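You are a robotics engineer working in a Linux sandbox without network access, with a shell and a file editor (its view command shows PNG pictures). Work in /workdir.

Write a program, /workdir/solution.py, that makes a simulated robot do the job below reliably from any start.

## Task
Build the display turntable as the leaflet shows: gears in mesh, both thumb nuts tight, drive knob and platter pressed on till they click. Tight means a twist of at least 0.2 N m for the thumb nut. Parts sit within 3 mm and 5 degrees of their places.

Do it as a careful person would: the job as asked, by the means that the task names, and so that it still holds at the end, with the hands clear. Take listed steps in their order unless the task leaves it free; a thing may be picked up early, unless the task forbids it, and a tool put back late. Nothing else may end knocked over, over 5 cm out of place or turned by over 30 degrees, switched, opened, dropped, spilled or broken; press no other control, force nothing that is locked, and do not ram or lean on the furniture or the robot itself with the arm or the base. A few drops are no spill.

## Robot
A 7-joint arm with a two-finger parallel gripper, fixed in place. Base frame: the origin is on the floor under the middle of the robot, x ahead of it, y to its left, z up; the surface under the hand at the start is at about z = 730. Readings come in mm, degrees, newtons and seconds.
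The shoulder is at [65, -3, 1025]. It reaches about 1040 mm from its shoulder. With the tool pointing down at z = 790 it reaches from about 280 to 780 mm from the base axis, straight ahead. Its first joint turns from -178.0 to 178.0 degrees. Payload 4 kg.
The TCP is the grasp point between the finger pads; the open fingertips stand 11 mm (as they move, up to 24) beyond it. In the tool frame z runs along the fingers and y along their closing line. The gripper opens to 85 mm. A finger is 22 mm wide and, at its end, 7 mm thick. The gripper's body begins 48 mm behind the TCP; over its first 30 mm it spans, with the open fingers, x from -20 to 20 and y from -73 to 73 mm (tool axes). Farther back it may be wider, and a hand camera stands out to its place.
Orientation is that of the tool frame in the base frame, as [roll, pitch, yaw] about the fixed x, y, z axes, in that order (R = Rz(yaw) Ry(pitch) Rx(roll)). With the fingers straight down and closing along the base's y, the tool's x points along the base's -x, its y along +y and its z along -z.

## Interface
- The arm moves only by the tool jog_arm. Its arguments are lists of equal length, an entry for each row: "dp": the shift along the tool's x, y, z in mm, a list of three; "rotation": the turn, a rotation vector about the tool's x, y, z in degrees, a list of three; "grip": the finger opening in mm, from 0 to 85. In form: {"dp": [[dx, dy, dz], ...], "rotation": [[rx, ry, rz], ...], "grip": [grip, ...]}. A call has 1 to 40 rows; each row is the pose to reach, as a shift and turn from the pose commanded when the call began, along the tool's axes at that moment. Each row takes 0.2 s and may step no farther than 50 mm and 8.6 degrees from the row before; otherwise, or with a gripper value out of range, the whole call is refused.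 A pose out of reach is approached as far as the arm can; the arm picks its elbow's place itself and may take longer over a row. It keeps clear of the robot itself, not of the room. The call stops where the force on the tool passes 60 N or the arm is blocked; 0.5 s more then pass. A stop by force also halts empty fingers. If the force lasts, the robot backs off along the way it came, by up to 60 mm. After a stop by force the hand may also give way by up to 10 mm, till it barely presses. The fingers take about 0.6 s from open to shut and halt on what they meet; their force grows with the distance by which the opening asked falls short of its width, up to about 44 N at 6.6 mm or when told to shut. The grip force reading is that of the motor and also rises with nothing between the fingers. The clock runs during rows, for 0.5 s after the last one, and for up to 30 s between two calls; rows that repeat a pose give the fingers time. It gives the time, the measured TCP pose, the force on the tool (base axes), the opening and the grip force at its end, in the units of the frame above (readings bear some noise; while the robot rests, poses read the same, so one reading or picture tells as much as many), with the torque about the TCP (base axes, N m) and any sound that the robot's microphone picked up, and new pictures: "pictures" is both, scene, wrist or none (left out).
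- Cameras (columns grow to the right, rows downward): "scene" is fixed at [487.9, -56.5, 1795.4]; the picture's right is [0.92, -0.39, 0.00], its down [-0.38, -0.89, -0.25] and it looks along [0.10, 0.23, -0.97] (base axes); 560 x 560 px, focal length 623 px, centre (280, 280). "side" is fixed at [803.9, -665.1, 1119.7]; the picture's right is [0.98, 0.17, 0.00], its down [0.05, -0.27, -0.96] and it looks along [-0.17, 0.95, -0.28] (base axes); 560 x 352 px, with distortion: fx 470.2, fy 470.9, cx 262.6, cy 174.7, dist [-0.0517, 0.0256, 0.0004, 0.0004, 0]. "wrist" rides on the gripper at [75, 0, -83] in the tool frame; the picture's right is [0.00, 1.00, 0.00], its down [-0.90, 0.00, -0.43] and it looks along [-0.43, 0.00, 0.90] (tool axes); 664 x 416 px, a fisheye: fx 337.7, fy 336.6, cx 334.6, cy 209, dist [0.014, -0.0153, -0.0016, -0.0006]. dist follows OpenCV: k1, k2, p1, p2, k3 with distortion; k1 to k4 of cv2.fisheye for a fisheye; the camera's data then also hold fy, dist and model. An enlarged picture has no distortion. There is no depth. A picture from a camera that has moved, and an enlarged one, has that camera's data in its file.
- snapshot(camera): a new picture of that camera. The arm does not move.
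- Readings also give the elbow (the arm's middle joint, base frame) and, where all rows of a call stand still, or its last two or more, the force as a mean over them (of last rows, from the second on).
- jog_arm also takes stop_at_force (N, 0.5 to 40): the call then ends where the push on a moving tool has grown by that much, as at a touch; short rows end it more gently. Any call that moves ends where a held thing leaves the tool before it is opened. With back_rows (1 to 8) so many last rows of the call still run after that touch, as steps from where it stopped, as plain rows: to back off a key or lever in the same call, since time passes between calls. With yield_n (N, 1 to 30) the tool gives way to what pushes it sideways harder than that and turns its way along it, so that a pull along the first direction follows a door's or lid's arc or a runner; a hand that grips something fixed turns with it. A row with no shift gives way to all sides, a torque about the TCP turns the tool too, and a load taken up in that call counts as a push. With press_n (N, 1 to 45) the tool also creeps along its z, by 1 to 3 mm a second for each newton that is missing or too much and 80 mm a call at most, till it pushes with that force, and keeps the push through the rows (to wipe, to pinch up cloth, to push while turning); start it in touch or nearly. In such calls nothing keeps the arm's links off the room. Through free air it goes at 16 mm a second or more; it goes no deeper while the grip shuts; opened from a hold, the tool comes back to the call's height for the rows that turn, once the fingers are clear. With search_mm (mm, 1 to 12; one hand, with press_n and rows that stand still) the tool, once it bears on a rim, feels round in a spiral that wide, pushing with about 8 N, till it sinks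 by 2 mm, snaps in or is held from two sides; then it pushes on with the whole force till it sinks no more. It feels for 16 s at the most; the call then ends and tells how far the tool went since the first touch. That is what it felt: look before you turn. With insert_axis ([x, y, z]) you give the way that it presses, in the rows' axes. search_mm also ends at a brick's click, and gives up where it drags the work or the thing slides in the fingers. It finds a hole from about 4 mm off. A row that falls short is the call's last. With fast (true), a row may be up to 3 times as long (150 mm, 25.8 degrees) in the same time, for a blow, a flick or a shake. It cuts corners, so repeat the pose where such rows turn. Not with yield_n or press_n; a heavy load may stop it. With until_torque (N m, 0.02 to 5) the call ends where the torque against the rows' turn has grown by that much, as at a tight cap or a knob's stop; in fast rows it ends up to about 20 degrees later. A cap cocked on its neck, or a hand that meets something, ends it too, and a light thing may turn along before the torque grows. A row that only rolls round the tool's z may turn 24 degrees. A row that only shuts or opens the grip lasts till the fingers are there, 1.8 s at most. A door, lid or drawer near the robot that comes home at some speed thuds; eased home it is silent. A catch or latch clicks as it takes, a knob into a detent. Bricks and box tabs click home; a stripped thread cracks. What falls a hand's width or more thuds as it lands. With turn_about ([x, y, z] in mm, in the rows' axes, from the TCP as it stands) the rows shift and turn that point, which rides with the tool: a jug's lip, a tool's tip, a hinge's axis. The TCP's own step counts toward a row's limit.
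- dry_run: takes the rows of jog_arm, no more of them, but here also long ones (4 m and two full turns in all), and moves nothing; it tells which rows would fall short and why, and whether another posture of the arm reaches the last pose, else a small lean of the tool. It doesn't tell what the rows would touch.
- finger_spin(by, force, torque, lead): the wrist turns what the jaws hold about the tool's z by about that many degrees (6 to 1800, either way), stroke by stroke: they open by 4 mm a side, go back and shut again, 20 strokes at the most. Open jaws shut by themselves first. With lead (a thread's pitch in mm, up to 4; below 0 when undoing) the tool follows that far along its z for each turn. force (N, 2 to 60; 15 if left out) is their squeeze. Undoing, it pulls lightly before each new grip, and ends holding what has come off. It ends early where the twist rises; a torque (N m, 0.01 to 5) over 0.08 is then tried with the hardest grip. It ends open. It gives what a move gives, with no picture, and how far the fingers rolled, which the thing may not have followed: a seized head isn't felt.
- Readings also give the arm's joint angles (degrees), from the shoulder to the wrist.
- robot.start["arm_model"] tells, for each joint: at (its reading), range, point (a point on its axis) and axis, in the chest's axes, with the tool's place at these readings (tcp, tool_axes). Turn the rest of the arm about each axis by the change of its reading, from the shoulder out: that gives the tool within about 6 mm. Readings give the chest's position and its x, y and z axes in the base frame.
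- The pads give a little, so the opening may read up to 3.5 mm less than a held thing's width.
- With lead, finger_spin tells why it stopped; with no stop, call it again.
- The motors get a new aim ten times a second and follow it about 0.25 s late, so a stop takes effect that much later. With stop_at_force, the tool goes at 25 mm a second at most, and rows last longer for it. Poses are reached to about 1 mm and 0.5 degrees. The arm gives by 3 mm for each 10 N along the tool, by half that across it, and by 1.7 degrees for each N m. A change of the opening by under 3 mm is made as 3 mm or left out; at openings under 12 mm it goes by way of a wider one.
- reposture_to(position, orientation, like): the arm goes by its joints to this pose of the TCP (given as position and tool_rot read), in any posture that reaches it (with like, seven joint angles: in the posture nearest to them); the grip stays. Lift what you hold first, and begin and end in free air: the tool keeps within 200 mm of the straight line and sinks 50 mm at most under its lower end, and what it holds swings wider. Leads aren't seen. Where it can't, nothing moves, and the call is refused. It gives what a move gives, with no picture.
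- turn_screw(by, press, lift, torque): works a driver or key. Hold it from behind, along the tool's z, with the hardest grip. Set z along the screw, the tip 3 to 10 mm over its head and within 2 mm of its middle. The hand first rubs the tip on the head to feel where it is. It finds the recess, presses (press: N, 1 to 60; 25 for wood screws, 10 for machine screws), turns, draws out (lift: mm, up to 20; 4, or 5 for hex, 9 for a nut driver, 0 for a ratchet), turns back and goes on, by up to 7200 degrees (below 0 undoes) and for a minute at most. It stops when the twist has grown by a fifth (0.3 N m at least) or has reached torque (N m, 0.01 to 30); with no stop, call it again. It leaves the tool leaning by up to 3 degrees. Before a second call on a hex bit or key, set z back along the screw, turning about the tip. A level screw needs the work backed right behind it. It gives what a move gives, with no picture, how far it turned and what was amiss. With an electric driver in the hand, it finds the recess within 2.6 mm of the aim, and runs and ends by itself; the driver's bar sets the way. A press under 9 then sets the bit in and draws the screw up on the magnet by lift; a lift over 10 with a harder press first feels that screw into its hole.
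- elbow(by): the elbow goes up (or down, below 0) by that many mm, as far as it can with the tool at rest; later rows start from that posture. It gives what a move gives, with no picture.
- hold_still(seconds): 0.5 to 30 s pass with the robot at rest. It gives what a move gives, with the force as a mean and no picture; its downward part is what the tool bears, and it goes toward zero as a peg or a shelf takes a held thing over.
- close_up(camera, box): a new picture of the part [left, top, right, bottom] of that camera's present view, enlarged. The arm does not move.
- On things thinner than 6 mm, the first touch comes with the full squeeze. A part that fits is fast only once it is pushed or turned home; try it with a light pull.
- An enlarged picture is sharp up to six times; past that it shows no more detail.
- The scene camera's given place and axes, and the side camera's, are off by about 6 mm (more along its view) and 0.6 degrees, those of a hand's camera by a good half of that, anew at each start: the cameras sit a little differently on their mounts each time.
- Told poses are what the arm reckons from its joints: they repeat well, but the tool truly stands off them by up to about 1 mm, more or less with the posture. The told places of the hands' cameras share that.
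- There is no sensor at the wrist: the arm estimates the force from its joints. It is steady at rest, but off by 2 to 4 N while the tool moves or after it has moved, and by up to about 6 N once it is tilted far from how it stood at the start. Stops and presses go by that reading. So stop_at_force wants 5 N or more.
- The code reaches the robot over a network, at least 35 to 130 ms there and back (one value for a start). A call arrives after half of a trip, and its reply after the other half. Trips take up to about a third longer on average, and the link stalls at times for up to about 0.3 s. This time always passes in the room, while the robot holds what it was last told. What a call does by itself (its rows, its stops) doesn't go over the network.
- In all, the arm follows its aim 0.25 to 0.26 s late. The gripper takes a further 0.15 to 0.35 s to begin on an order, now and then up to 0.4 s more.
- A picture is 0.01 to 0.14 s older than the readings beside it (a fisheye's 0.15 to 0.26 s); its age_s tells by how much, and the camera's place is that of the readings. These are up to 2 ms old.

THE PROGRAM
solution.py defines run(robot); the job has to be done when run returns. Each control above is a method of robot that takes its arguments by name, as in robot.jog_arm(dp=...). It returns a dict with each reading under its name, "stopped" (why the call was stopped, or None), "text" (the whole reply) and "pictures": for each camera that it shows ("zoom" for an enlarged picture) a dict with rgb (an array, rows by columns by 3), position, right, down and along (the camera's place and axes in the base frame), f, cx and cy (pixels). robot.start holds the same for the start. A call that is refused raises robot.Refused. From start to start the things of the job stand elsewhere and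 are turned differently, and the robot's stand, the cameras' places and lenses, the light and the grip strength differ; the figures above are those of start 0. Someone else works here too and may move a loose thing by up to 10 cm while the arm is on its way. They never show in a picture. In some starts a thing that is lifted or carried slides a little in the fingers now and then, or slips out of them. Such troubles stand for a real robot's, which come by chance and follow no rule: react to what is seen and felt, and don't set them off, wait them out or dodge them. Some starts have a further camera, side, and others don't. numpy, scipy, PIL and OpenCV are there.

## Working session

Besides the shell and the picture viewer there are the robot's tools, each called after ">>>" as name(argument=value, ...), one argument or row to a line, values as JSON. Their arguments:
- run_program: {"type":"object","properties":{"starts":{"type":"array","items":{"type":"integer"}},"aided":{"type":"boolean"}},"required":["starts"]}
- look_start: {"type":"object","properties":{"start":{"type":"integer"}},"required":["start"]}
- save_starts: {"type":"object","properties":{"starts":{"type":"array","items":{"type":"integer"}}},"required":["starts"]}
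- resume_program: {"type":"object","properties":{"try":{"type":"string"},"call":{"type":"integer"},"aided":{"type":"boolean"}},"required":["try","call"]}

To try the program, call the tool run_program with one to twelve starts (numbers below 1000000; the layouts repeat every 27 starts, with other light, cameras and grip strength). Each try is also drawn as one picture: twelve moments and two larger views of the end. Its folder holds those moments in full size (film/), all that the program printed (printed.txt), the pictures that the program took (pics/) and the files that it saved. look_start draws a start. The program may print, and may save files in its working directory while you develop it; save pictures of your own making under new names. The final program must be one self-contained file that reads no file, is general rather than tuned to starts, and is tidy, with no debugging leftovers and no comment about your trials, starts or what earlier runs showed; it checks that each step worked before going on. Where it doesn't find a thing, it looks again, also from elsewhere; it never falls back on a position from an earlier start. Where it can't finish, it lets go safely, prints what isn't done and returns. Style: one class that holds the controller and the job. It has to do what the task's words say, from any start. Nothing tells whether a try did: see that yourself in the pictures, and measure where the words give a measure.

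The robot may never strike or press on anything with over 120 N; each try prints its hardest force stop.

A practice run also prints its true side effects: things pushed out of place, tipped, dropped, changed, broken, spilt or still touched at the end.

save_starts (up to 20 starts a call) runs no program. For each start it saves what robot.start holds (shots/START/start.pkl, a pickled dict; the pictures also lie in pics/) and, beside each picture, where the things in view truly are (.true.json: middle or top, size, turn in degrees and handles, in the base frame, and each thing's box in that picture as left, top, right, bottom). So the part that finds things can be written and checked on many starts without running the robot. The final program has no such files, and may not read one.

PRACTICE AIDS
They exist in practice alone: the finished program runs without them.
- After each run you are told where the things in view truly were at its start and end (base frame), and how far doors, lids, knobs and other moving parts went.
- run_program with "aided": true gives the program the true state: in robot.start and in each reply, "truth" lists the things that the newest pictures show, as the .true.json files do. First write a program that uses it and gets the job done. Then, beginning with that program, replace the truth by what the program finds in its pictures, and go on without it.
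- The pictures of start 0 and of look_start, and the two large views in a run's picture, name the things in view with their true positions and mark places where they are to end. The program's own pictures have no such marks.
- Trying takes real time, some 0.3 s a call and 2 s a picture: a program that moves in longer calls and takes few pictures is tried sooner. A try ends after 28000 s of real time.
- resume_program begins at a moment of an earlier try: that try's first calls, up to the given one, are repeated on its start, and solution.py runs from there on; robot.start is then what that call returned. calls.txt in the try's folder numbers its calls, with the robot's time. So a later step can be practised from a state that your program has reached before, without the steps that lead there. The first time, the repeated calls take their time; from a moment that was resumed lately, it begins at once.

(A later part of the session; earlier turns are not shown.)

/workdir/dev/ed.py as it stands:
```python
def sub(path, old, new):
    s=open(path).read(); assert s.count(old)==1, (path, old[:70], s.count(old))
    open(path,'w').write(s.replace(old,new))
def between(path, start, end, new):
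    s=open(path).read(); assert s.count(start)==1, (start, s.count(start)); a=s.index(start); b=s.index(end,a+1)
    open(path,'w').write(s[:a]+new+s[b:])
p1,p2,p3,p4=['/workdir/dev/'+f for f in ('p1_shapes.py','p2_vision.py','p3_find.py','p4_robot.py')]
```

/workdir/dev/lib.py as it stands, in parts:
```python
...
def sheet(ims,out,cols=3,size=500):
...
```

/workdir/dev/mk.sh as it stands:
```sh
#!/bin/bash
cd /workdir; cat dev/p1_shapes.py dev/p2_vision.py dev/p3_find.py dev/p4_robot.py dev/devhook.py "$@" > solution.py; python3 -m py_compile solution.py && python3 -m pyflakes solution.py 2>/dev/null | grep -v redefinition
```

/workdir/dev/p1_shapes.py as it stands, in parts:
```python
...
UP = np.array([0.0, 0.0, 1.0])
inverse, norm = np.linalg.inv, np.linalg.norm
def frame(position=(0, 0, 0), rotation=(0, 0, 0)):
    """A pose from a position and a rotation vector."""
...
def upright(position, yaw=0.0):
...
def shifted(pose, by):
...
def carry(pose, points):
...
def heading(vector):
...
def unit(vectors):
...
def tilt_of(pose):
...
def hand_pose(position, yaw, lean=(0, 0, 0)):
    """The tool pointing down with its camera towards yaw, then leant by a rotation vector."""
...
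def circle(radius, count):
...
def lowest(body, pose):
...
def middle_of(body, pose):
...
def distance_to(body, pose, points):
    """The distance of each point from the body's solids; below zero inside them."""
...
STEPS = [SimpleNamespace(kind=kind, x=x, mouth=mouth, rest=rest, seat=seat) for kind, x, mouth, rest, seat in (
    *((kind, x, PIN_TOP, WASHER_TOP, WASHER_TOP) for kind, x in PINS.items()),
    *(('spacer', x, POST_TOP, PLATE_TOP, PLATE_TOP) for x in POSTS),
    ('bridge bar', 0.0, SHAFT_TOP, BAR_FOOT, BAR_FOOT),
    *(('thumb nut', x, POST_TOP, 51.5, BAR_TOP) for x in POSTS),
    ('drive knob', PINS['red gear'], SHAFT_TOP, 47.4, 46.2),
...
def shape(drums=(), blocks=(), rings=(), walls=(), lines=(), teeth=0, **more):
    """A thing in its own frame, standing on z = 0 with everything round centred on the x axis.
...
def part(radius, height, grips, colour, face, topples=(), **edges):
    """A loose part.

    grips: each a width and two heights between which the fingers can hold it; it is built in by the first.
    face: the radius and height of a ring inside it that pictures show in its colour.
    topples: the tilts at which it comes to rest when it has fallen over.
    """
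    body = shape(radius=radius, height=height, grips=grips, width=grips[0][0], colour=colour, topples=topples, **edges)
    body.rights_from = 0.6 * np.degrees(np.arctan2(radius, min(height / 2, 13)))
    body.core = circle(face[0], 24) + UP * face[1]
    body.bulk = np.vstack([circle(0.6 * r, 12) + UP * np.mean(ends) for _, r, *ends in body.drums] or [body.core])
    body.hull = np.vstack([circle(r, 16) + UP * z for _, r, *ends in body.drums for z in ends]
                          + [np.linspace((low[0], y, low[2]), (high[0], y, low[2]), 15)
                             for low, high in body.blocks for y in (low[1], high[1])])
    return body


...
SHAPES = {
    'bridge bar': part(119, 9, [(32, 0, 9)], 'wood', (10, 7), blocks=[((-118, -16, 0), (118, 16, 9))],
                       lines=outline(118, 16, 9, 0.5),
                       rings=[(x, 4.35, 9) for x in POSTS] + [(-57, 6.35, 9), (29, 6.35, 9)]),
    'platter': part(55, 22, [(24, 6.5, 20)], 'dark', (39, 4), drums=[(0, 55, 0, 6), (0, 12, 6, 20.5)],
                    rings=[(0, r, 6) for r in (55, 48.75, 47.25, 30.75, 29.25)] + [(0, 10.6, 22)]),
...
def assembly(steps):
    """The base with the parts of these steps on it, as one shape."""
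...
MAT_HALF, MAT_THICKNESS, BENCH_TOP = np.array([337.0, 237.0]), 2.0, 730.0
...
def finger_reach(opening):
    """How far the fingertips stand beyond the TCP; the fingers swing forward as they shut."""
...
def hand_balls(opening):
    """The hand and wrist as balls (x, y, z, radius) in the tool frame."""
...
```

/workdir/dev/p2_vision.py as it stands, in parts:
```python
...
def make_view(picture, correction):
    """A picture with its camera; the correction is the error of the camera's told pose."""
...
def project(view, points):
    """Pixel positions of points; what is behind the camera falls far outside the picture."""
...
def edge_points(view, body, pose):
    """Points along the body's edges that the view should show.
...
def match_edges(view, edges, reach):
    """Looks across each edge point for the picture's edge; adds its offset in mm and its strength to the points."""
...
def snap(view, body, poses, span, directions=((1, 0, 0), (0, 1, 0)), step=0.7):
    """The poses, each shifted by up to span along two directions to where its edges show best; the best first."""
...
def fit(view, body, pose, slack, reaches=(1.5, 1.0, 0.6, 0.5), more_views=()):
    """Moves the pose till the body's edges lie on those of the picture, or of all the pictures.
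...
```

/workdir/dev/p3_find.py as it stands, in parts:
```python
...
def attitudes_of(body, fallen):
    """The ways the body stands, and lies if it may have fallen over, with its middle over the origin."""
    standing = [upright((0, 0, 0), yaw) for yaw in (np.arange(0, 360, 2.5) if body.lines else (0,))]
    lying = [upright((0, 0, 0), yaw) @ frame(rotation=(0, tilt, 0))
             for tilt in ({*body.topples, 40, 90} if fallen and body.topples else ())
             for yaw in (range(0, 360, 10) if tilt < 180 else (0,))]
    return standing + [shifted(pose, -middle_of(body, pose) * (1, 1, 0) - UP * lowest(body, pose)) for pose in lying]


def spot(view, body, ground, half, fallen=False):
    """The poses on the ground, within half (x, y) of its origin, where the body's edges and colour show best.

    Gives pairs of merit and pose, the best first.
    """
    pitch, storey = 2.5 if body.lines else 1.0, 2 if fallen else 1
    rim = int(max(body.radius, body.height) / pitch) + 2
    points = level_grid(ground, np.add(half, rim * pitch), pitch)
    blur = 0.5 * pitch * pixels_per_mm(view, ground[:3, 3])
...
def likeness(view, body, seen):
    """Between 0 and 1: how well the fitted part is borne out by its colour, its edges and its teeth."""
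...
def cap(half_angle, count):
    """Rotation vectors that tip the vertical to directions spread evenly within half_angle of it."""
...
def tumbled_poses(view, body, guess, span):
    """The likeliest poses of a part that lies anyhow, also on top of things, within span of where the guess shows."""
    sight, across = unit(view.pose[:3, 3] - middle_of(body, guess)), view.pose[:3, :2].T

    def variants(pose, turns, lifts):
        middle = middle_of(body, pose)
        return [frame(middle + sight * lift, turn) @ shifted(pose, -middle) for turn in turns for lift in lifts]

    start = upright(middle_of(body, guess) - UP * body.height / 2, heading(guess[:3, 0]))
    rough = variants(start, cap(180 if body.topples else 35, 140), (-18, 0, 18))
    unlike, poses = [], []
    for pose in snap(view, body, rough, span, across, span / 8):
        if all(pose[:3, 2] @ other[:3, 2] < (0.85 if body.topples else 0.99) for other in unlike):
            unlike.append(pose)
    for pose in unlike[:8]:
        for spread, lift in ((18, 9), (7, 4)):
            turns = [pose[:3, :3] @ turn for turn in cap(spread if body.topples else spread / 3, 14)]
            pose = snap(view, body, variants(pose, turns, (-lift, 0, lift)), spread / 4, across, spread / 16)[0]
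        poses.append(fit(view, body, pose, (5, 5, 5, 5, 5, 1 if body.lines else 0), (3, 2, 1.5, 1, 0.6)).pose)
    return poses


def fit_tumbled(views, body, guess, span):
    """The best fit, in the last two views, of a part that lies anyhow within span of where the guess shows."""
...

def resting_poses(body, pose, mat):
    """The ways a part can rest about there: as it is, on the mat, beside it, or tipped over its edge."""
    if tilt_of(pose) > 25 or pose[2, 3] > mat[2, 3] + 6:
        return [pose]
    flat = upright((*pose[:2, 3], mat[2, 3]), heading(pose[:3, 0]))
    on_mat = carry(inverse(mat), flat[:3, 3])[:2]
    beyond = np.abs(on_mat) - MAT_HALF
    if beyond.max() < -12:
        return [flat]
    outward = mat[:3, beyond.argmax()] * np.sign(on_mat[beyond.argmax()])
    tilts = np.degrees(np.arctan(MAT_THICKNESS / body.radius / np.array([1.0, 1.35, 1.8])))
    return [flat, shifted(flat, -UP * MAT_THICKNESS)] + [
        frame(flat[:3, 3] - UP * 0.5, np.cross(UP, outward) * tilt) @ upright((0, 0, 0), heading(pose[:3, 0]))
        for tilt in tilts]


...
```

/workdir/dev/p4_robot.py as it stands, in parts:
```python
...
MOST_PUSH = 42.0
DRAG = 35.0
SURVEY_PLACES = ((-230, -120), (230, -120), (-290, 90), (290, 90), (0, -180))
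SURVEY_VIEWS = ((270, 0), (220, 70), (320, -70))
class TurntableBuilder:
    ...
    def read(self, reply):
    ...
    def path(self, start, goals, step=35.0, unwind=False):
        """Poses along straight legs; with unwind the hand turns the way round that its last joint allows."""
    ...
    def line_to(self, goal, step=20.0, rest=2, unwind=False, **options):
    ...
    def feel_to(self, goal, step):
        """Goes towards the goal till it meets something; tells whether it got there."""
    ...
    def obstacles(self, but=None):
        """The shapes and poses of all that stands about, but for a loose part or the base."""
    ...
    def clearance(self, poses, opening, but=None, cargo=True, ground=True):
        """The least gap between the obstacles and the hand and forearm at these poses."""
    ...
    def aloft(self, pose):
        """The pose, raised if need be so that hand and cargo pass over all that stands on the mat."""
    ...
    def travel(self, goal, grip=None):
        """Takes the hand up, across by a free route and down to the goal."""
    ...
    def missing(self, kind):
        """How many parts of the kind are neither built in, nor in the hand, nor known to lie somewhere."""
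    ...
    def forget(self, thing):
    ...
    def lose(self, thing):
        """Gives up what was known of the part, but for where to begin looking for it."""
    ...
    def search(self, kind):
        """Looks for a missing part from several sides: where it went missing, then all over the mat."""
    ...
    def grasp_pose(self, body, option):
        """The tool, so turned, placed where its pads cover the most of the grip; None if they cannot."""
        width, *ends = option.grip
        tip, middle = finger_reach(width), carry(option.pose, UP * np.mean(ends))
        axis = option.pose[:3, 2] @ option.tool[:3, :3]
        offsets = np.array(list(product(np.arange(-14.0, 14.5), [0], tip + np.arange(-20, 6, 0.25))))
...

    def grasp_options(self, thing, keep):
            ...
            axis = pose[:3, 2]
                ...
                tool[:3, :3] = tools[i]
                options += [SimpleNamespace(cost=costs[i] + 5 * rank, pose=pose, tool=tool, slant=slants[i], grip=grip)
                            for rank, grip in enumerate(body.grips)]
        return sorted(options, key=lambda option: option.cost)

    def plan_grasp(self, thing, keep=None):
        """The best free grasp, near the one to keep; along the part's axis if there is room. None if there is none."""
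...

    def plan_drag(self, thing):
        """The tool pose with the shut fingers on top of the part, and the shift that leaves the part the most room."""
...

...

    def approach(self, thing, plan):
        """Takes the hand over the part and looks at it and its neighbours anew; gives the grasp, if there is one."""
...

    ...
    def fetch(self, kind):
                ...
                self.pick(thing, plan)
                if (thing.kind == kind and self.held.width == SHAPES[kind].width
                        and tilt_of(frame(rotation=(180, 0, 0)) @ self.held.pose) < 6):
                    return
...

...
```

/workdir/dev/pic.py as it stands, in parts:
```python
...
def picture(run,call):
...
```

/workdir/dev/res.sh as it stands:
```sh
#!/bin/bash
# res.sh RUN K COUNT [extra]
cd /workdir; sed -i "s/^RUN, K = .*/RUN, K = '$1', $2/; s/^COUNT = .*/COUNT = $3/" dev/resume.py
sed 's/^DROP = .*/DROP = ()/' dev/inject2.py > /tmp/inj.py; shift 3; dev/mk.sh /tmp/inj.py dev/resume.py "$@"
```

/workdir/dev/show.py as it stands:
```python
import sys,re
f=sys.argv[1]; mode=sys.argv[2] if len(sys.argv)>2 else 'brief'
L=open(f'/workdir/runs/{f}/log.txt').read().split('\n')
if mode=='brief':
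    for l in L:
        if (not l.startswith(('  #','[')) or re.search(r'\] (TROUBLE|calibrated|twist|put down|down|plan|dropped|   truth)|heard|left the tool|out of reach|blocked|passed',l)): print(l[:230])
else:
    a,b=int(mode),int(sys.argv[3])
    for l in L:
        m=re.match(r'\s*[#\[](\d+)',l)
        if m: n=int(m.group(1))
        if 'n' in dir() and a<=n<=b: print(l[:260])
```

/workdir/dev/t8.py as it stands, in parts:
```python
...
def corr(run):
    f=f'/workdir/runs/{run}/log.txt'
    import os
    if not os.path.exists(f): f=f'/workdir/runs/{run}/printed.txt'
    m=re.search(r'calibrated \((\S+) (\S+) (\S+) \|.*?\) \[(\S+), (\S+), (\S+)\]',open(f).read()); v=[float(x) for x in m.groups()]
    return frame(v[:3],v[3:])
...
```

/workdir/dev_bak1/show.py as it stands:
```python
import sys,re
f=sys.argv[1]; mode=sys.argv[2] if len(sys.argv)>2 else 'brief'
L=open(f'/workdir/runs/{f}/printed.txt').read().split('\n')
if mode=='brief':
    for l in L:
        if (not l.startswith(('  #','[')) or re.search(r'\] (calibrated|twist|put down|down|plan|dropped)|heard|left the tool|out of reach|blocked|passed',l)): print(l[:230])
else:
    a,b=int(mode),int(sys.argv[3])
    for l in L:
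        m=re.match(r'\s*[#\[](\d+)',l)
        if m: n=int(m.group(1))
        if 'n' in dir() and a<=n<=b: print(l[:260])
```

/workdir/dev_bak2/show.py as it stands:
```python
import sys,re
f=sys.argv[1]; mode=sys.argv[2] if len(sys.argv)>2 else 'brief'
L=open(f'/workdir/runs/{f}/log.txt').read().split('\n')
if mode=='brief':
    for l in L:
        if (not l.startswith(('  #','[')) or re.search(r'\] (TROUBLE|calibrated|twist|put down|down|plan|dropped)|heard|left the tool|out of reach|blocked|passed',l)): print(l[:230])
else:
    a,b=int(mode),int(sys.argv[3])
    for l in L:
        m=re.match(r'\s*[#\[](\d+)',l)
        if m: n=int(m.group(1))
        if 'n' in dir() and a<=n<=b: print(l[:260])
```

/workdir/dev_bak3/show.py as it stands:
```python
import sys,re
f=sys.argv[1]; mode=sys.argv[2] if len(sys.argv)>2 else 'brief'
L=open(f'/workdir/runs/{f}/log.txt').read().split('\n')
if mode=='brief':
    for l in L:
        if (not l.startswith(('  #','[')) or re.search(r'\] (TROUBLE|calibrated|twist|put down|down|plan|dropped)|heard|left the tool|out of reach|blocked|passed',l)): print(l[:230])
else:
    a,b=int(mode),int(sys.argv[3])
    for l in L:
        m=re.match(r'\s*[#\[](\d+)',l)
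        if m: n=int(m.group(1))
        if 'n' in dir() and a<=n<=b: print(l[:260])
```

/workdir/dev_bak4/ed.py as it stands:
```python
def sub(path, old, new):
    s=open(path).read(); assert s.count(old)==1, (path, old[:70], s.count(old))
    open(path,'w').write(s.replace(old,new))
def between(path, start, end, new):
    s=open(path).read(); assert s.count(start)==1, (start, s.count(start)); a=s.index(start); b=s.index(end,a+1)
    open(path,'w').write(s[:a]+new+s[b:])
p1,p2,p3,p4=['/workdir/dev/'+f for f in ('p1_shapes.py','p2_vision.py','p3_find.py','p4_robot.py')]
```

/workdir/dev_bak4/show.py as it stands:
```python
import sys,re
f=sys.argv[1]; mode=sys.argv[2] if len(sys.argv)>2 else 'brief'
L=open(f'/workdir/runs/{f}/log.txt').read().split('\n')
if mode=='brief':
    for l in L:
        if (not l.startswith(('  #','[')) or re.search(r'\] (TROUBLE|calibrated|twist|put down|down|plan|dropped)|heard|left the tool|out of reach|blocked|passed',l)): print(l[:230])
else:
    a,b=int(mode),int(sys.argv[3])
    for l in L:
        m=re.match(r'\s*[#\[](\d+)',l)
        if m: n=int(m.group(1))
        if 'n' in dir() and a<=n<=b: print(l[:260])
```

View /workdir/runs/025_start2/film.png

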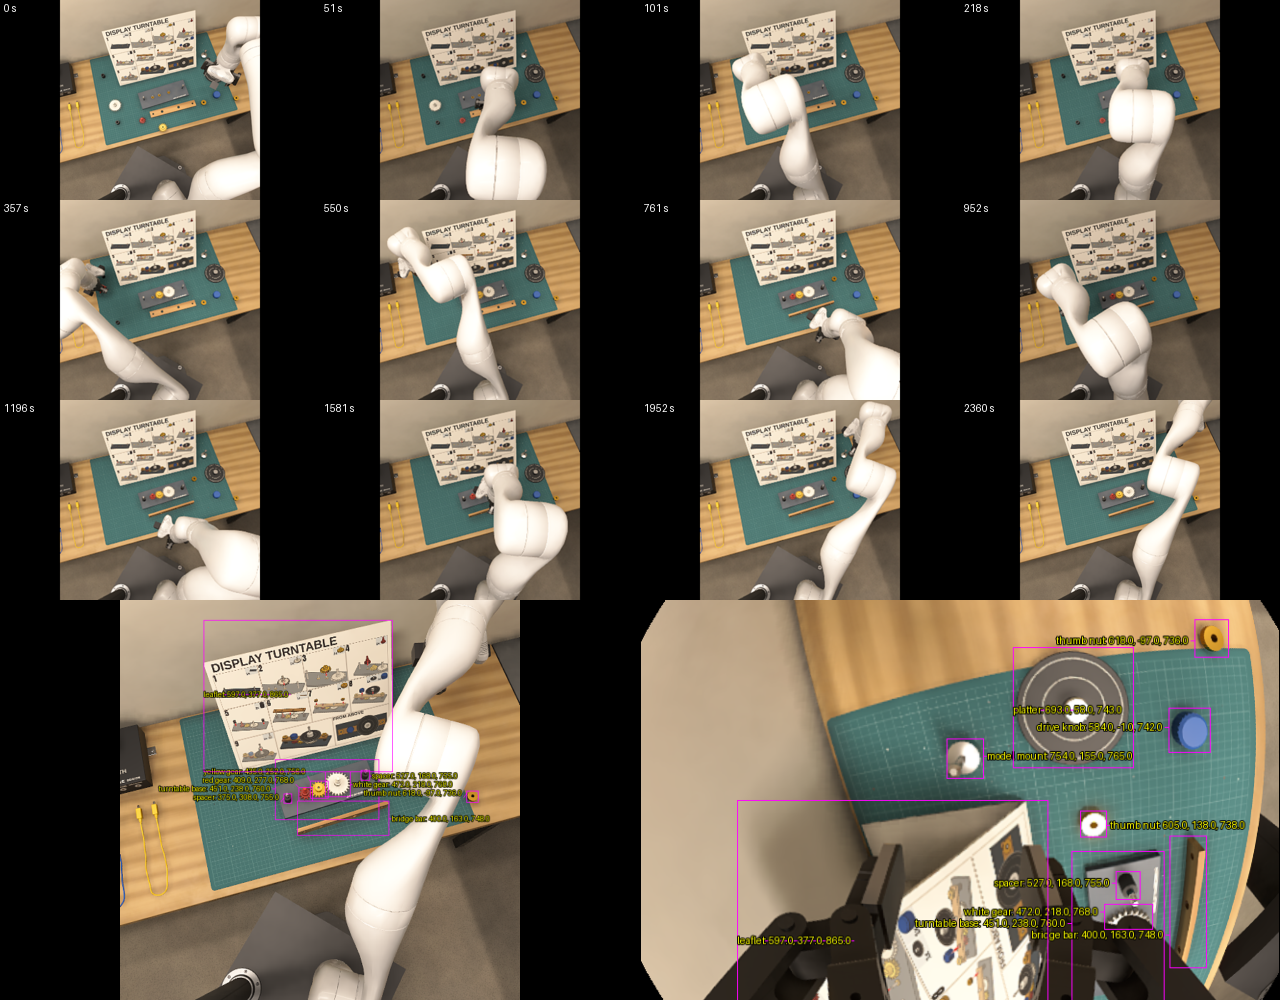

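```bash
cd /workdir; cat > /tmp/e.py <<'EOF'
import sys; sys.path.insert(0,'/workdir/dev')
from ed import *
between(p4, "    def plan_drag(self, thing):", "    def approach(self, thing, plan):", '''    def plan_push(self, thing):
        """Where the shut fingers go down beside the part, and the push from there that leaves it the most room."""
        body, balls, best = SHAPES[thing.kind], hand_balls(0), None
        hull, middle, backs = carry(thing.pose, body.hull), middle_of(body, thing.pose), np.arange(0, 150, 2)
        for way in circle(1, 12) @ upright((0, 0, 0), heading(thing.pose[:3, 0]))[:3, :3].T:
            rooms = [np.min([distance_to(*obstacle, hull + way * PUSH * share) for obstacle in self.obstacles(thing)], axis=0)
                     for share in (0, 0.2, 0.5, 1)]
            if np.min(rooms) < min(rooms[0].min() - 1, 2) or self.beyond_mat(middle + way * PUSH).max() > -20:
                continue
            for turn, z in product(range(0, 360, 90), np.arange(self.mat[2, 3] + 2.5, hull[:, 2].max() - 3, 2)):
                pose = hand_pose((*middle[:2], z + finger_reach(0)), heading(way) + turn)
                points = carry(pose, balls[:, :3]) - way * backs[:, None, None]
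                gaps = distance_to(body, thing.pose, points.reshape(-1, 3)).reshape(len(backs), -1) - balls[:, 3]
                start = shifted(pose, -way * (backs[gaps.min(axis=1) < 2.5].max(initial=0) + 2))
                poses = [shifted(start, by) for by in (UP * 70, UP * 20, *np.outer(np.linspace(0, PUSH, 6), way))]
                gap = self.clearance(poses, 0, but=thing) if all(map(self.reachable, poses)) else 0
                merit = np.minimum(rooms[-1], 30).mean() + min(gap, 4) - (z - self.mat[2, 3]) / 3
                if gap > 1 and (best is None or merit > best[0]):
                    best = merit, start, way * PUSH
        if best is None:
            self.lose(thing)
            raise RuntimeError(f'there is no way to get at the {thing.kind}')
        return best[1:]

    def push_clear(self, thing):
        """Pushes the part gently away from what hems it in."""
        start, push = self.plan_push(thing)
        self.note('plan push', thing.kind, thing.pose, start, push)
        self.travel(shifted(start, UP * 30), 0)
        self.lose(thing)
        if self.feel_to(start, 3):
            self.feel_to(shifted(start, push), 3)
        self.line_to(self.aloft(shifted(self.aim, -push / 10)), 10)

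    def choose(self, kind):
        """The part to take next and its grasp: one of the kind, or a neighbour that is in its way.

        A part that leaves no room for the fingers is pushed into the open first.
        """
        for _ in range(4):
            if self.missing(kind):
                self.search(kind)
            things = sorted((thing for thing in self.loose if thing.kind == kind),
                            key=lambda thing: norm(thing.pose[:3, 3] - self.shoulder))
            if not things:
                raise LookupError(f'the {kind} is not to be found')
            for thing in things:
                if plan := self.plan_grasp(thing):
                    return thing, plan
            for other in [other for other in self.loose if other.kind != kind]:
                self.forget(other)
                blocks = self.plan_grasp(things[0]) is not None
                self.loose.append(other)
                if blocks and (plan := self.plan_grasp(other)):
                    return other, plan
            self.push_clear(things[0])
        raise RuntimeError(f'there is no free grasp on the {kind}')

''')
sub(p4, "DRAG = 35.0\n", "PUSH = 45.0\n")
sub(p4, "self.beyond_mat(middle + way * PUSH)", "beyond_mat(self.mat, middle + way * PUSH)")
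sub(p3, '''def resting_poses(body, pose, mat):''', '''def beyond_mat(mat, point):
    """How far the point lies beyond the mat's edges along its x and y; below zero within them."""
    return np.abs(carry(inverse(mat), point)[:2]) - MAT_HALF


def resting_poses(body, pose, mat):''')
sub(p3, '''    on_mat = carry(inverse(mat), flat[:3, 3])[:2]
    beyond = np.abs(on_mat) - MAT_HALF
''', '''    beyond = beyond_mat(mat, flat[:3, 3])
''')
sub(p3, "    outward = mat[:3, beyond.argmax()] * np.sign(on_mat[beyond.argmax()])", "    outward = mat[:3, beyond.argmax()] * np.sign(mat[:3, beyond.argmax()] @ (flat - mat)[:3, 3])")
# bar: whole hull, on-edge attitude, off-centre grasps
sub(p1, '''[np.linspace((low[0], y, low[2]), (high[0], y, low[2]), 15)
                             for low, high in body.blocks for y in (low[1], high[1])])''', '''[np.linspace((low[0], y, z), (high[0], y, z), 15) for low, high in body.blocks
                             for y, z in product((low[1], high[1]), (low[2], high[2]))])''')
sub(p1, "'wood', (10, 7), blocks", "'wood', (10, 7), (90,), blocks")
sub(p1, "for _, r, *ends in body.drums] or [body.core])", "for _, r, *ends in body.drums]\n                          + [np.linspace(low, high, 14)[1:-1] for low, high in body.blocks])")
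between(p3, "    standing = [upright((0, 0, 0), yaw) for", "def spot(", '''    yaws = np.arange(0, 360, 2.5 if body.lines else 10)
    poses = [upright((0, 0, 0), yaw) @ frame(rotation=(tilt, 0, 0))
             for tilt in ({0, 40, 90, *body.topples} if fallen and body.topples else (0,))
             for yaw in (yaws if body.lines or tilt % 180 else (0,))]
    return [shifted(pose, -middle_of(body, pose) * (1, 1, 0) - UP * lowest(body, pose)) for pose in poses]


''')
sub(p3, '''    rough = variants(start, cap(180 if body.topples else 35, 140), (-18, 0, 18))''', '''    small = body.radius < 50
    rough = variants(start, cap(180 if small else 35, 140), (-18, 0, 18))''')
sub(p3, "(0.85 if body.topples else 0.99)", "(0.85 if small else 0.99)")
sub(p3, "spread if body.topples else spread / 3", "spread if small else spread / 3")
sub(p4, "tip, middle = finger_reach(width), carry(option.pose, UP * np.mean(ends))", "tip, middle = finger_reach(width), carry(option.pose, (option.along, 0, np.mean(ends)))")
sub(p4, '''                options += [SimpleNamespace(cost=costs[i] + 5 * rank, pose=pose, tool=tool, slant=slants[i], grip=grip)
                            for rank, grip in enumerate(body.grips)]''', '''                options += [SimpleNamespace(cost=costs[i] + 5 * rank + bool(along) * 12 + abs(along) / 30, pose=pose,
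                                            tool=tool, slant=slants[i], grip=grip, along=along)
                            for rank, grip in enumerate(body.grips)
                            for along in (range(-105, 106, 15) if body.lines else (0,))]''')
sub(p4, '''                if (thing.kind == kind and self.held.width == SHAPES[kind].width
''', '''                if (thing.kind == kind and self.held.width == SHAPES[kind].width and not plan.along
''')
EOF
python3 /tmp/e.py; dev/res.sh 024_start2 5 1
```

```text
(no output)
```

>>> resume_program(
  try="024_start2",
  call=329,
  aided=true,
)

```text
start 2: the program ran to its end; ended at 725 s after 50 calls; force stops 0; side effects: none; picture: runs/026_start2/film.png
truly, at the start (base frame, mm): turntable base middle [451.0, 238.0, 760.0], turned -42.0 degrees; red gear middle [280.0, 261.0, 754.0], turned 110.0 degrees; yellow gear middle [299.0, 155.0, 742.0], turned 120.0 degrees; white gear middle [278.0, 421.0, 754.0], turned -72.0 degrees; bridge bar middle [408.0, 158.0, 736.0], turned -45.0 degrees; spacer middle [210.0, 360.0, 743.0], turned -171.0 degrees; spacer middle [382.0, 563.0, 743.0], turned 134.0 degrees; model mount middle [754.0, 155.0, 765.0], turned 93.0 degrees; thumb nut middle [513.0, 38.0, 738.0], turned 23.0 degrees; thumb nut middle [618.0, -97.0, 736.0], turned 8.0 degrees; drive knob middle [584.0, -1.0, 742.0], turned 101.0 degrees; platter middle [693.0, 58.0, 743.0], turned -119.0 degrees; leaflet middle [597.0, 377.0, 865.0], turned -45.0 degrees
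truly, at the end (base frame, mm): turntable base middle [451.0, 238.0, 760.0], turned -42.0 degrees; red gear middle [409.0, 277.0, 768.0], turned 82.0 degrees; yellow gear middle [435.0, 252.0, 756.0], turned 123.0 degrees; white gear middle [472.0, 218.0, 768.0], turned -85.0 degrees; bridge bar middle [451.0, 239.0, 771.0], turned -42.0 degrees; spacer middle [374.0, 307.0, 755.0], turned 118.0 degrees; spacer middle [527.0, 168.0, 755.0], turned 22.0 degrees; model mount middle [754.0, 155.0, 765.0], turned 93.0 degrees; thumb nut middle [605.0, 138.0, 738.0], turned 36.0 degrees; thumb nut middle [618.0, -97.0, 736.0], turned 8.0 degrees; drive knob middle [584.0, -1.0, 742.0], turned 101.0 degrees; platter middle [693.0, 58.0, 743.0], turned -119.0 degrees; leaflet middle [597.0, 377.0, 865.0], turned -45.0 degrees
the bridge bar has slipped out of the fingers; trying again
```

```bash
cd /workdir; python3 dev/show.py 026_start2 | cut -c1-200; dev/res.sh 024_start0 5 1
```

```text
[10] plan push bridge bar (413.13 177.71 732.47 | yaw -43.91 tip -0.40 -0.26) (318.00 269.23 758.74 | yaw -43.91 tip 0.00 0.00) [32.0, -31.0, 0.0]
[17] plan bridge bar (442.85 148.33 732.09 | yaw -44.00 tip 0.00 0.00) (518.39 75.40 757.31 | yaw -44.00 tip -0.00 -0.00) 0 24.47 48
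[20]    truth bridge bar [443.0, 148.0, 736.0] tilt 0 on base [55.0, -72.0, 4.0]
[27] put down (446.12 83.92 732.56 | yaw -44.41 tip 0.14 0.00)
[30] plan bridge bar (446.12 83.92 732.05 | yaw -44.41 tip 0.00 -0.00) (446.12 83.92 757.27 | yaw -44.41 tip -0.00 -0.00) 0 37.18 48
[33]    truth bridge bar [445.0, 84.0, 736.0] tilt 0 on base [100.0, -118.0, 4.0]
[46] down (0.38 -0.42 39.90 | yaw -0.12 tip -0.10 -0.10)
  #47 jog_arm dp=3 grip=0.00 press_n=9 search_mm=3 -> [458.6, 240.2, 799.5] F[0.4, -1.1, -1.3] Tz-0.08 w0.0 q[47, 40, 25, 102, -24, 42, -52] t719.2 ['the tool went since the first touch: [7.8, 2.0, 2.
[47] TROUBLE the bridge bar has slipped out of the fingers
```

>>> resume_program(
  try="024_start0",
  call=417,
  aided=true,
)

```text
start 0: the program crashed; ended at 951 s after 1 calls; force stops 0; side effects: none; picture: runs/027_start0/film.png
truly, at the start (base frame, mm): turntable base middle [647.0, 270.0, 760.0], turned 150.0 degrees; red gear middle [456.0, 512.0, 754.0], turned 70.0 degrees; yellow gear middle [363.0, 398.0, 742.0], turned -141.0 degrees; white gear middle [487.0, 425.0, 754.0], turned -141.0 degrees; bridge bar middle [527.0, 237.0, 736.0], turned -45.0 degrees; spacer middle [290.0, 426.0, 743.0], turned -159.0 degrees; spacer middle [447.0, 372.0, 743.0], turned 82.0 degrees; model mount middle [721.0, 92.0, 765.0], turned 86.0 degrees; thumb nut middle [414.0, 263.0, 738.0], turned 11.0 degrees; thumb nut middle [641.0, 88.0, 738.0], turned -140.0 degrees; drive knob middle [779.0, 5.0, 742.0], turned -111.0 degrees; platter middle [887.0, 126.0, 743.0], turned 170.0 degrees; yellow lead middle [227.0, 587.0, 732.0]; yellow plug middle [328.0, 660.0, 736.0], turned -45.0 degrees; yellow plug middle [299.0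, 688.0, 736.0], turned -45.0 degrees; blue lead middle [152.0, 661.0, 732.0]
truly, at the end (base frame, mm): turntable base middle [647.0, 270.0, 760.0], turned 150.0 degrees; red gear middle [696.0, 242.0, 768.0], turned -24.0 degrees; yellow gear middle [665.0, 260.0, 756.0], turned -113.0 degrees; white gear middle [622.0, 285.0, 768.0], turned -149.0 degrees; bridge bar middle [543.0, 266.0, 743.0], turned 150.0 degrees; spacer middle [558.0, 323.0, 755.0], turned -16.0 degrees; spacer middle [736.0, 219.0, 755.0], turned 51.0 degrees; model mount middle [721.0, 92.0, 765.0], turned 86.0 degrees; thumb nut middle [414.0, 263.0, 738.0], turned 11.0 degrees; thumb nut middle [641.0, 88.0, 738.0], turned -140.0 degrees; drive knob middle [779.0, 5.0, 742.0], turned -111.0 degrees; platter middle [887.0, 126.0, 743.0], turned 170.0 degrees; leaflet middle [738.0, 448.0, 865.0], turned -45.0 degrees
Traceback (most recent call last):
  File "solution.py", line 1722, in run
    b.survey(b.mat_places(), SURVEY_VIEWS[:1])
    ~~~~~~~~^^^^^^^^^^^^^^^^^^^^^^^^^^^^^^^^^^
  File "solution.py", line 1154, in survey
    if self.go_and_face(place, distance, self.bearing(place) + turn):
       ~~~~~~~~~~~~~~~~^^^^^^^^^^^^^^^^^^^^^^^^^^^^^^^^^^^^^^^^^^^^^
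  File "solution.py", line 927, in go_and_face
    self.travel(pose)
    ~~~~~~~~~~~^^^^^^
  File "solution.py", line 877, in travel
    if not self.jog(rise + self.route(start, end, opening) + sink + [goal] * 3, grip):
           ~~~~~~~~^^^^^^^^^^^^^^^^^^^^^^^^^^^^^^^^^^^^^^^^^^^^^^^^^^^^^^^^^^^^^^^^^^
  File "solution.py", line 748, in jog
    reply = self.read(self.robot.jog_arm(
                      ~~~~~~~~~~~~~~~~~~^
  File "solution.py", line 1634, in call
    r = getattr(s._r, name)(**kw); s.n += 1; s.last = r.get('pictures')
Refused: 85.2 is not a number from 0 to 85
```

```bash
cd /workdir; python3 dev/show.py 027_start0 | cut -c1-200;  python3 dev/show.py 024_start0 249 290 | grep -v "^  #" | cut -c1-200
```

```text
[249] TROUBLE the spacer has slipped out of the fingers
[252] part spacer <(562.38 320.45 744.40 | yaw 149.43 tip 0.00 0.00) sup 0.24 n 100> 0.58 0.24
[254] part spacer <(561.77 327.10 789.40 | yaw 149.43 tip 0.00 0.00) sup 0.14 n 118> 0.88 0.14
[257] glance 1 <(557.91 357.17 780.71 | yaw 60.12 tip -49.28 28.70) sup 0.73 n 120> [568.0, 351.0, 780.0] 95.58 1.00
[258] glance 1 <(578.21 340.86 807.69 | yaw 59.31 tip -49.28 28.68) sup 0.72 n 120> [568.0, 347.0, 809.0] 84.39 0.92
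[259] glance 1 <(632.34 259.35 763.02 | yaw -161.58 tip -28.51 -48.40) sup 0.62 n 120> [627.0, 250.0, 765.0] 78.65 1.00
[260] glance 1 <(667.19 243.50 775.59 | yaw -38.76 tip 37.28 43.51) sup 0.45 n 120> [660.0, 235.0, 776.0] 90.39 1.00
[261] glance 1 <(434.76 343.36 719.15 | yaw -24.47 tip -25.50 -50.53) sup 0.72 n 120> [430.0, 333.0, 721.0] 81.03 0.92
[263] glance 2 <(577.02 351.53 742.91 | yaw 59.46 tip -49.40 28.90) sup 0.65 n 147> [567.0, 357.0, 743.0] 87.37 0.50
[265] glance 3 <(576.87 334.08 803.25 | yaw -4.34 tip 20.73 53.32) sup 0.45 n 240> [581.0, 345.0, 804.0] 86.79 1.00
[267] glance 2 <(598.31 323.62 830.02 | yaw 32.73 tip 33.70 -44.38) sup 0.38 n 163> [592.0, 333.0, 827.0] 103.45 1.00
[270] glance 1 <(671.73 218.59 767.30 | yaw -120.73 tip -29.32 -49.22) sup 0.48 n 106> [678.0, 228.0, 767.0] 90.18 1.00
[271] glance 1 <(551.02 359.84 766.29 | yaw 60.18 tip 48.62 -28.63) sup 0.72 n 121> [561.0, 354.0, 768.0] 79.99 1.00
[272] glance 1 <(441.20 329.73 734.10 | yaw -26.18 tip -48.97 27.42) sup 0.64 n 120> [431.0, 335.0, 736.0] 78.40 1.00
[273] glance 1 <(802.50 280.31 771.15 | yaw 61.18 tip -39.05 40.18) sup 0.66 n 58> [795.0, 288.0, 774.0] 77.96 0.42
[274] glance 1 <(660.21 259.62 794.70 | yaw -115.84 tip -35.81 16.87) sup 0.47 n 114> [653.0, 263.0, 803.0] 43.70 0.08
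[276] glance 2 <(557.19 363.40 741.67 | yaw 59.70 tip 49.47 -28.90) sup 0.62 n 103> [567.0, 358.0, 742.0] 89.83 0.42
[278] glance 3 <(588.78 355.98 754.50 | yaw -52.16 tip 28.98 49.31) sup 0.60 n 241> [583.0, 346.0, 754.0] 93.42 1.00
[280] glance 4 <(571.18 366.33 753.95 | yaw -53.12 tip 28.86 49.37) sup 0.72 n 240> [565.0, 356.0, 753.0] 93.60 1.00
[280] plan spacer (571.18 366.33 753.95 | yaw -53.12 tip 28.86 49.37) (562.35 351.24 771.55 | yaw 59.69 tip -16.00 -27.37) -60 4.32 34
[282] part spacer <(569.57 365.79 754.65 | yaw -56.53 tip 29.04 49.22) sup 0.71 n 121> 1.00 0.71
[287] TROUBLE the fingers have not closed on the spacer
[290] part spacer <(563.11 320.83 751.40 | yaw 149.43 tip 0.00 0.00) sup 0.23 n 102> 0.58 0.23
```

```bash
cd /workdir; sed -i 's/robot.start\[.opening.\]$/min(85.0, robot.start["opening"])/' dev/resume.py; python3 dev/show.py 026_start2 44 50 | cut -c1-400; grep -A1 "#47" runs/026_start2/log.txt | cut -c150-500; python3 dev/pic.py 024_start0 4 320 256 257 261 272 278 280 282 259
```

```text
[44] held bridge bar <(450.56 238.10 796.04 | yaw -42.76 tip -0.07 -0.07) sup 0.99 n 167> (0.77 0.09 25.05 | yaw 0.06 tip 0.20 0.30) (0.85 0.15 25.26 | yaw 0.16 tip 0.20 0.30)
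[44] hover (-0.51 -0.39 63.99 | yaw -0.12 tip -0.00 -0.10)
  #45 jog_arm dp=3 grip=0.00 -> [450.0, 238.6, 821.2] F[1.5, -0.1, -2.5] Tz0.04 w31.8 q[49, 38, 26, 103, -23, 44, -53] t709.1 
  #46 jog_arm dp=23 grip=0.00 stop_at_force=9 -> [450.6, 237.9, 797.0] F[-0.1, -0.2, -0.4] Tz0.22 w31.8 q[48, 40, 25, 104, -25, 41, -52] t713.6 ['stopped in row 20: the force on the tool changed by as much as was ask']
[46] down (0.38 -0.42 39.90 | yaw -0.12 tip -0.10 -0.10)
  #47 jog_arm dp=3 grip=0.00 press_n=9 search_mm=3 -> [458.6, 240.2, 799.5] F[0.4, -1.1, -1.3] Tz-0.08 w0.0 q[47, 40, 25, 102, -24, 42, -52] t719.2 ['the tool went since the first touch: [7.8, 2.0, 2.7]', 'stopped in row 3: the held thing left the tool; the co
[47] TROUBLE the bridge bar has slipped out of the fingers
  #48 jog_arm dp=5 grip=85.00 -> [458.9, 240.1, 821.5] F[0.1, 0.4, -1.6] Tz-0.11 w84.7 q[48, 38, 26, 102, -23, 45, -53] t720.8 
  #49 jog_arm dp=16 grip=85.00 -> [421.0, 204.6, 821.0] F[1.7, -0.2, -2.5] Tz-0.1 w84.7 q[30, 32, 0, 111, 0, 37, 18] t724.5 
[50] part bridge bar <(451.13 238.98 767.23 | yaw -42.53 tip 0.00 0.00) sup 0.95 n 142> 1.00 0.91

'the tool went since the first touch: [7.8, 2.0, 2.7]', 'stopped in row 3: the held thing left the tool; the commanded pose is ']

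231 231
```

View /tmp/m.png

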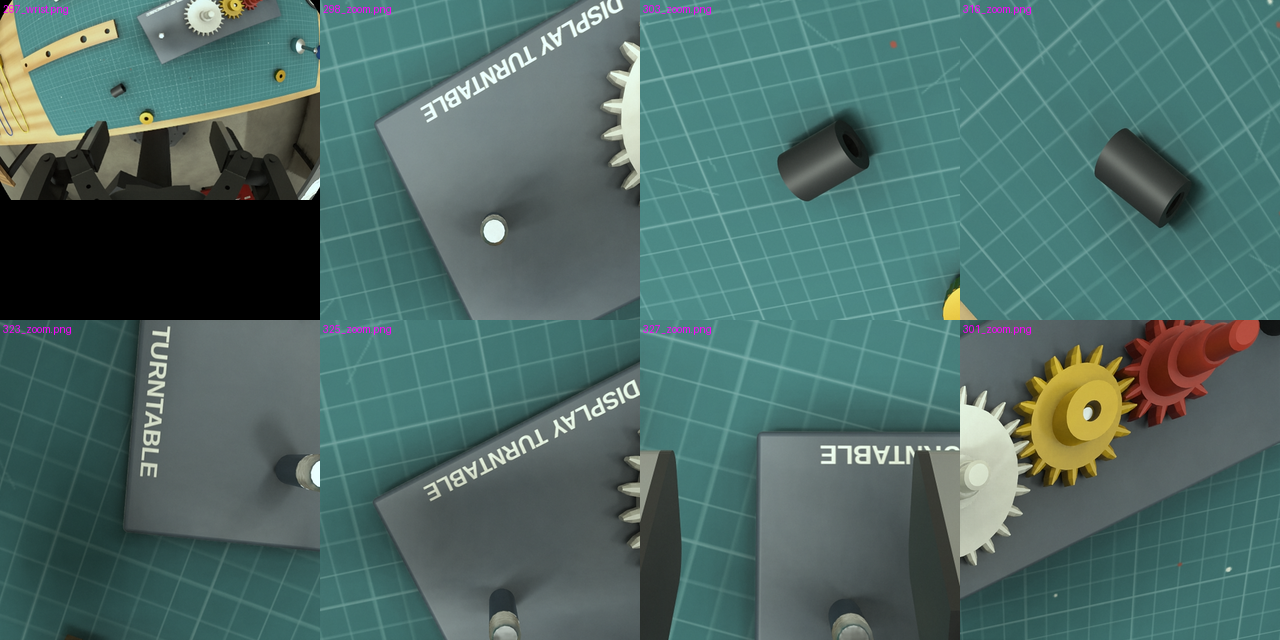

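```bash
cd /workdir; cat >> dev/lib.py <<'EOF'
import re
from pic import picture
def corr(run):
    m=re.search(r'calibrated \((\S+) (\S+) (\S+) \|.*?\) \[(\S+), (\S+), (\S+)\]',open(f'/workdir/runs/{run}/log.txt').read()); v=[float(x) for x in m.groups()]
    return frame(v[:3],v[3:])
def view_at(run,call): return make_view(picture(run,call),corr(run))
def overlay2(v,body,pose,size=400):
    z=size/v.rgb.shape[1]; im=cv2.resize(v.rgb,None,fx=z,fy=z,interpolation=cv2.INTER_AREA).copy()
    e=edge_points(v,body,pose); match_edges(v,e,0.6); ok=(np.abs(e.offset)<np.maximum(0.25,0.9/e.scale))&(e.strength>2.5)
    for p,k in zip(e.pixel,ok): cv2.circle(im,tuple(int(round(c*16)) for c in (p+0.5)*z-0.5),14,(0,255,0) if k else (255,0,255),-1,cv2.LINE_AA,4)
    return im
EOF
cat > /tmp/t.py <<'EOF'
import sys; sys.path.insert(0,'/workdir/dev')
from lib import *
body=SHAPES['spacer']; ims=[]
for call in (261,272):
    v=view_at('024_start0',call); c=np.array([434,335,741.])
    s=fit_tumbled([v],body,upright(c-UP*11.5),20); print(np.round(middle_of(body,s.pose)),tilt_of(s.pose),s.support); ims.append(overlay2(v,body,s.pose,900)[300:600,300:600])
    poses=[upright(c,y)@frame(rotation=(90,0,0))@frame((0,0,-11.5)) for y in range(0,180,3)]
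    p=snap(v,body,poses,3)[0]; s=fit(v,body,p,(3,3,3,4,4,0),(2,1.5,1,0.6)); print(np.round(middle_of(body,s.pose)),tilt_of(s.pose),s.support); ims.append(overlay2(v,body,s.pose,900)[300:600,300:600])
sheet(ims,'/tmp/m.png',4,330)
EOF
python3 /tmp/t.py
```

```text
[434. 335. 741.] 89.6995451488023 0.825
[434. 335. 741.] 90.27417541469471 0.8264462809917356
[434. 335. 741.] 89.94536987326637 0.85
[434. 335. 740.] 91.04802763648676 0.8181818181818182
```

View /tmp/m.png

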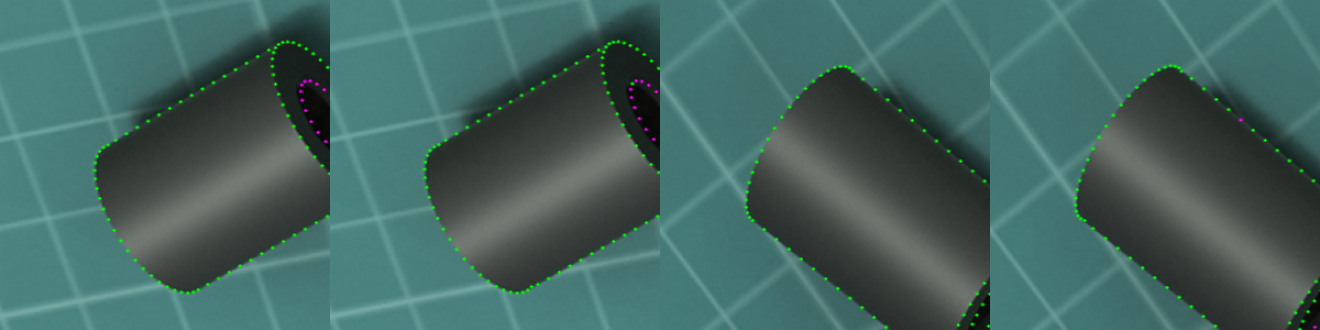

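```bash
cd /workdir; cat > dev/t11.py <<'EOF'
"""benchmark of fit_tumbled on logged glances"""
import sys; sys.path.insert(0,'/workdir/dev')
from lib import *
from multiprocessing import Pool
cv2.setNumThreads(1)
def cases(runs):
    out=[]
    for run in runs:
        L=open(f'/workdir/runs/{run}/log.txt').read().split('\n'); kind=None; k=-1
        g=re.search(r'calibrated .*?\] \((\S+) (\S+) (\S+) \| yaw (\S+)','\n'.join(L)).groups(); base=upright([float(x) for x in g[:3]],float(g[3]))
        for l in L:
            if m:=re.match(r'\[\d+\] dropped (.*?) \((\S+) (\S+)',l): kind,k,c=m.group(1),k+1,None; fresh=True; truths=[]
            elif kind and (m:=re.match(r'\[(\d+)\]    truth .*? (\[.*?\]) tilt (\S+)',l)) and fresh: truths.append((np.array(eval(m.group(2))),eval(m.group(3))))
            elif 'TROUBLE' in l: fresh=False
            elif ' held ' in l: kind=None
            elif kind and (m:=re.match(r'\[(\d+)\] glance',l)) and truths: out.append((run,int(m.group(1)),kind,k,base,truths))
    return out
def one(case):
    run,call,kind,k,base,truths=case; body=SHAPES[kind]; v=view_at(run,call); v.screens=[(assembly(STEPS[:k]),base)]
    rng=np.random.default_rng(call); size=np.array(v.rgb.shape[1::-1])
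    for c,tilt in truths:
        if (np.abs(project(v,c)/size-0.5)<0.2).all():
            if body.lines: return None
            sight=unit(v.pose[:3,3]-c); guess=c+sight*rng.uniform(-20,25)+v.pose[:3,:2]@rng.uniform(-10,10,2)
            t=time.time(); s=fit_tumbled([v],body,upright(guess-UP*body.height/2),20)
            d=middle_of(body,s.pose)-c; dt=tilt_of(s.pose)-(tilt or 0)
            if kind=='spacer': dt=min(abs(dt),abs(180-tilt_of(s.pose)-(tilt or 0)))
            return (run,call,kind,tilt,True,round(float(norm(d-sight*(d@sight))),1),round(float(d@sight)),round(dt),round(likeness(v,body,s),2),round(time.time()-t,1))
    if all((np.abs(project(v,c)/size-0.5)>0.45).any() for c,_ in truths) and not body.lines:
        mid=carry(v.pose,(0,0,1)); eye=v.pose[:3,3]; c=eye+(mid-eye)*(750-eye[2])/(mid-eye)[2]
        s=fit_tumbled([v],body,upright(c-UP*body.height/2),20)
        return (run,call,kind,None,False,round(likeness(v,body,s),2))
if __name__=='__main__':
    C=cases(sys.argv[1:])
    with Pool(2) as p: R=[r for r in p.map(one,C,1) if r]
    T=[r for r in R if r[4]]; good=[r for r in T if r[5]<2.5 and abs(r[7])<7 and abs(r[6])<10]
    for r in T:
        if r not in good: print('BAD',r)
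    print(len(good),'of',len(T),'time',np.mean([r[9] for r in T]))
    for kind in SHAPES:
        if any(r[2]==kind for r in R): print(kind,'true',sorted(r[8] for r in good if r[2]==kind),'\n   false',sorted((r[5] for r in R if not r[4] and r[2]==kind),reverse=True)[:12])
EOF
time python3 dev/t11.py 024_start0 024_start2 024_start4 024_start6
```

```text
BAD ('024_start0', 335, 'spacer', 0, True, 31.8, 31, 78, 0.55, 2.2)
BAD ('024_start2', 150, 'red gear', 110, True, 3.4, -18, -108, 0.27, 3.9)
BAD ('024_start2', 152, 'red gear', 110, True, 6.1, 9, -39, 0.43, 3.8)
BAD ('024_start2', 153, 'red gear', 110, True, 5.9, 14, -39, 0.52, 3.8)
BAD ('024_start4', 62, 'white gear', 3, True, 2.6, 10, -2, 0.44, 3.2)
BAD ('024_start4', 64, 'white gear', 3, True, 2.8, 17, -2, 0.32, 3.2)
BAD ('024_start4', 65, 'white gear', 3, True, 3.0, 9, 6, 0.42, 2.9)
BAD ('024_start4', 181, 'red gear', 126, True, 14.9, 1, -17, 0.53, 3.7)
BAD ('024_start4', 320, 'spacer', 0, True, 2.0, 35, 69, 0.68, 2.8)
BAD ('024_start4', 322, 'spacer', 0, True, 9.2, -4, 85, 0.74, 2.4)
BAD ('024_start4', 324, 'spacer', 0, True, 8.7, 3, 85, 0.76, 2.4)
BAD ('024_start4', 326, 'spacer', 0, True, 8.8, 4, 86, 0.77, 2.3)
BAD ('024_start4', 349, 'spacer', 90, True, 4.6, -33, 1, 0.75, 3.8)
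BAD ('024_start6', 62, 'white gear', 4, True, 3.9, 9, 0, 0.49, 4.6)
BAD ('024_start6', 63, 'white gear', 4, True, 3.8, 3, 1, 0.6, 4.3)
BAD ('024_start6', 65, 'white gear', 4, True, 5.3, -38, 47, 0.35, 4.0)
BAD ('024_start6', 66, 'white gear', 4, True, 5.7, 13, 14, 0.32, 4.5)
BAD ('024_start6', 68, 'white gear', 4, True, 3.2, 0, 1, 0.86, 4.1)
BAD ('024_start6', 76, 'white gear', 4, True, 3.7, 16, -2, 0.4, 3.8)
BAD ('024_start6', 77, 'white gear', 4, True, 3.3, 16, -4, 0.41, 3.9)
BAD ('024_start6', 79, 'white gear', 4, True, 3.4, 24, -2, 0.35, 4.2)
BAD ('024_start6', 82, 'white gear', 4, True, 2.5, 18, 0, 0.36, 4.4)
BAD ('024_start6', 273, 'spacer', 90, True, 2.7, -43, 13, 0.79, 3.7)
BAD ('024_start6', 279, 'spacer', 90, True, 4.2, 1, 2, 0.8, 3.0)
31 of 55 time 3.3727272727272717
white gear true [0.84, 0.86, 0.88, 0.93, 1.0, 1.0, 1.0, 1.0, 1.0, 1.0] 
   false [0.0, 0.0]
yellow gear true [0.87, 0.89, 1.0, 1.0, 1.0, 1.0, 1.0, 1.0, 1.0] 
   false [0.64, 0.6, 0.59, 0.0, 0.0, 0.0, 0.0, 0.0, 0.0, 0.0, 0.0, 0.0]
red gear true [0.76, 0.79, 0.8, 0.82] 
   false [0.0, 0.0, 0.0, 0.0]
spacer true [0.77, 0.83, 0.85, 0.88, 0.93, 0.94, 0.95, 1.0] 
   false [0.9, 0.71, 0.66, 0.61, 0.6, 0.55, 0.51, 0.47, 0.45, 0.34, 0.29, 0.0]
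real	2m19.907s
user	4m28.968s
sys	0m3.332s
```

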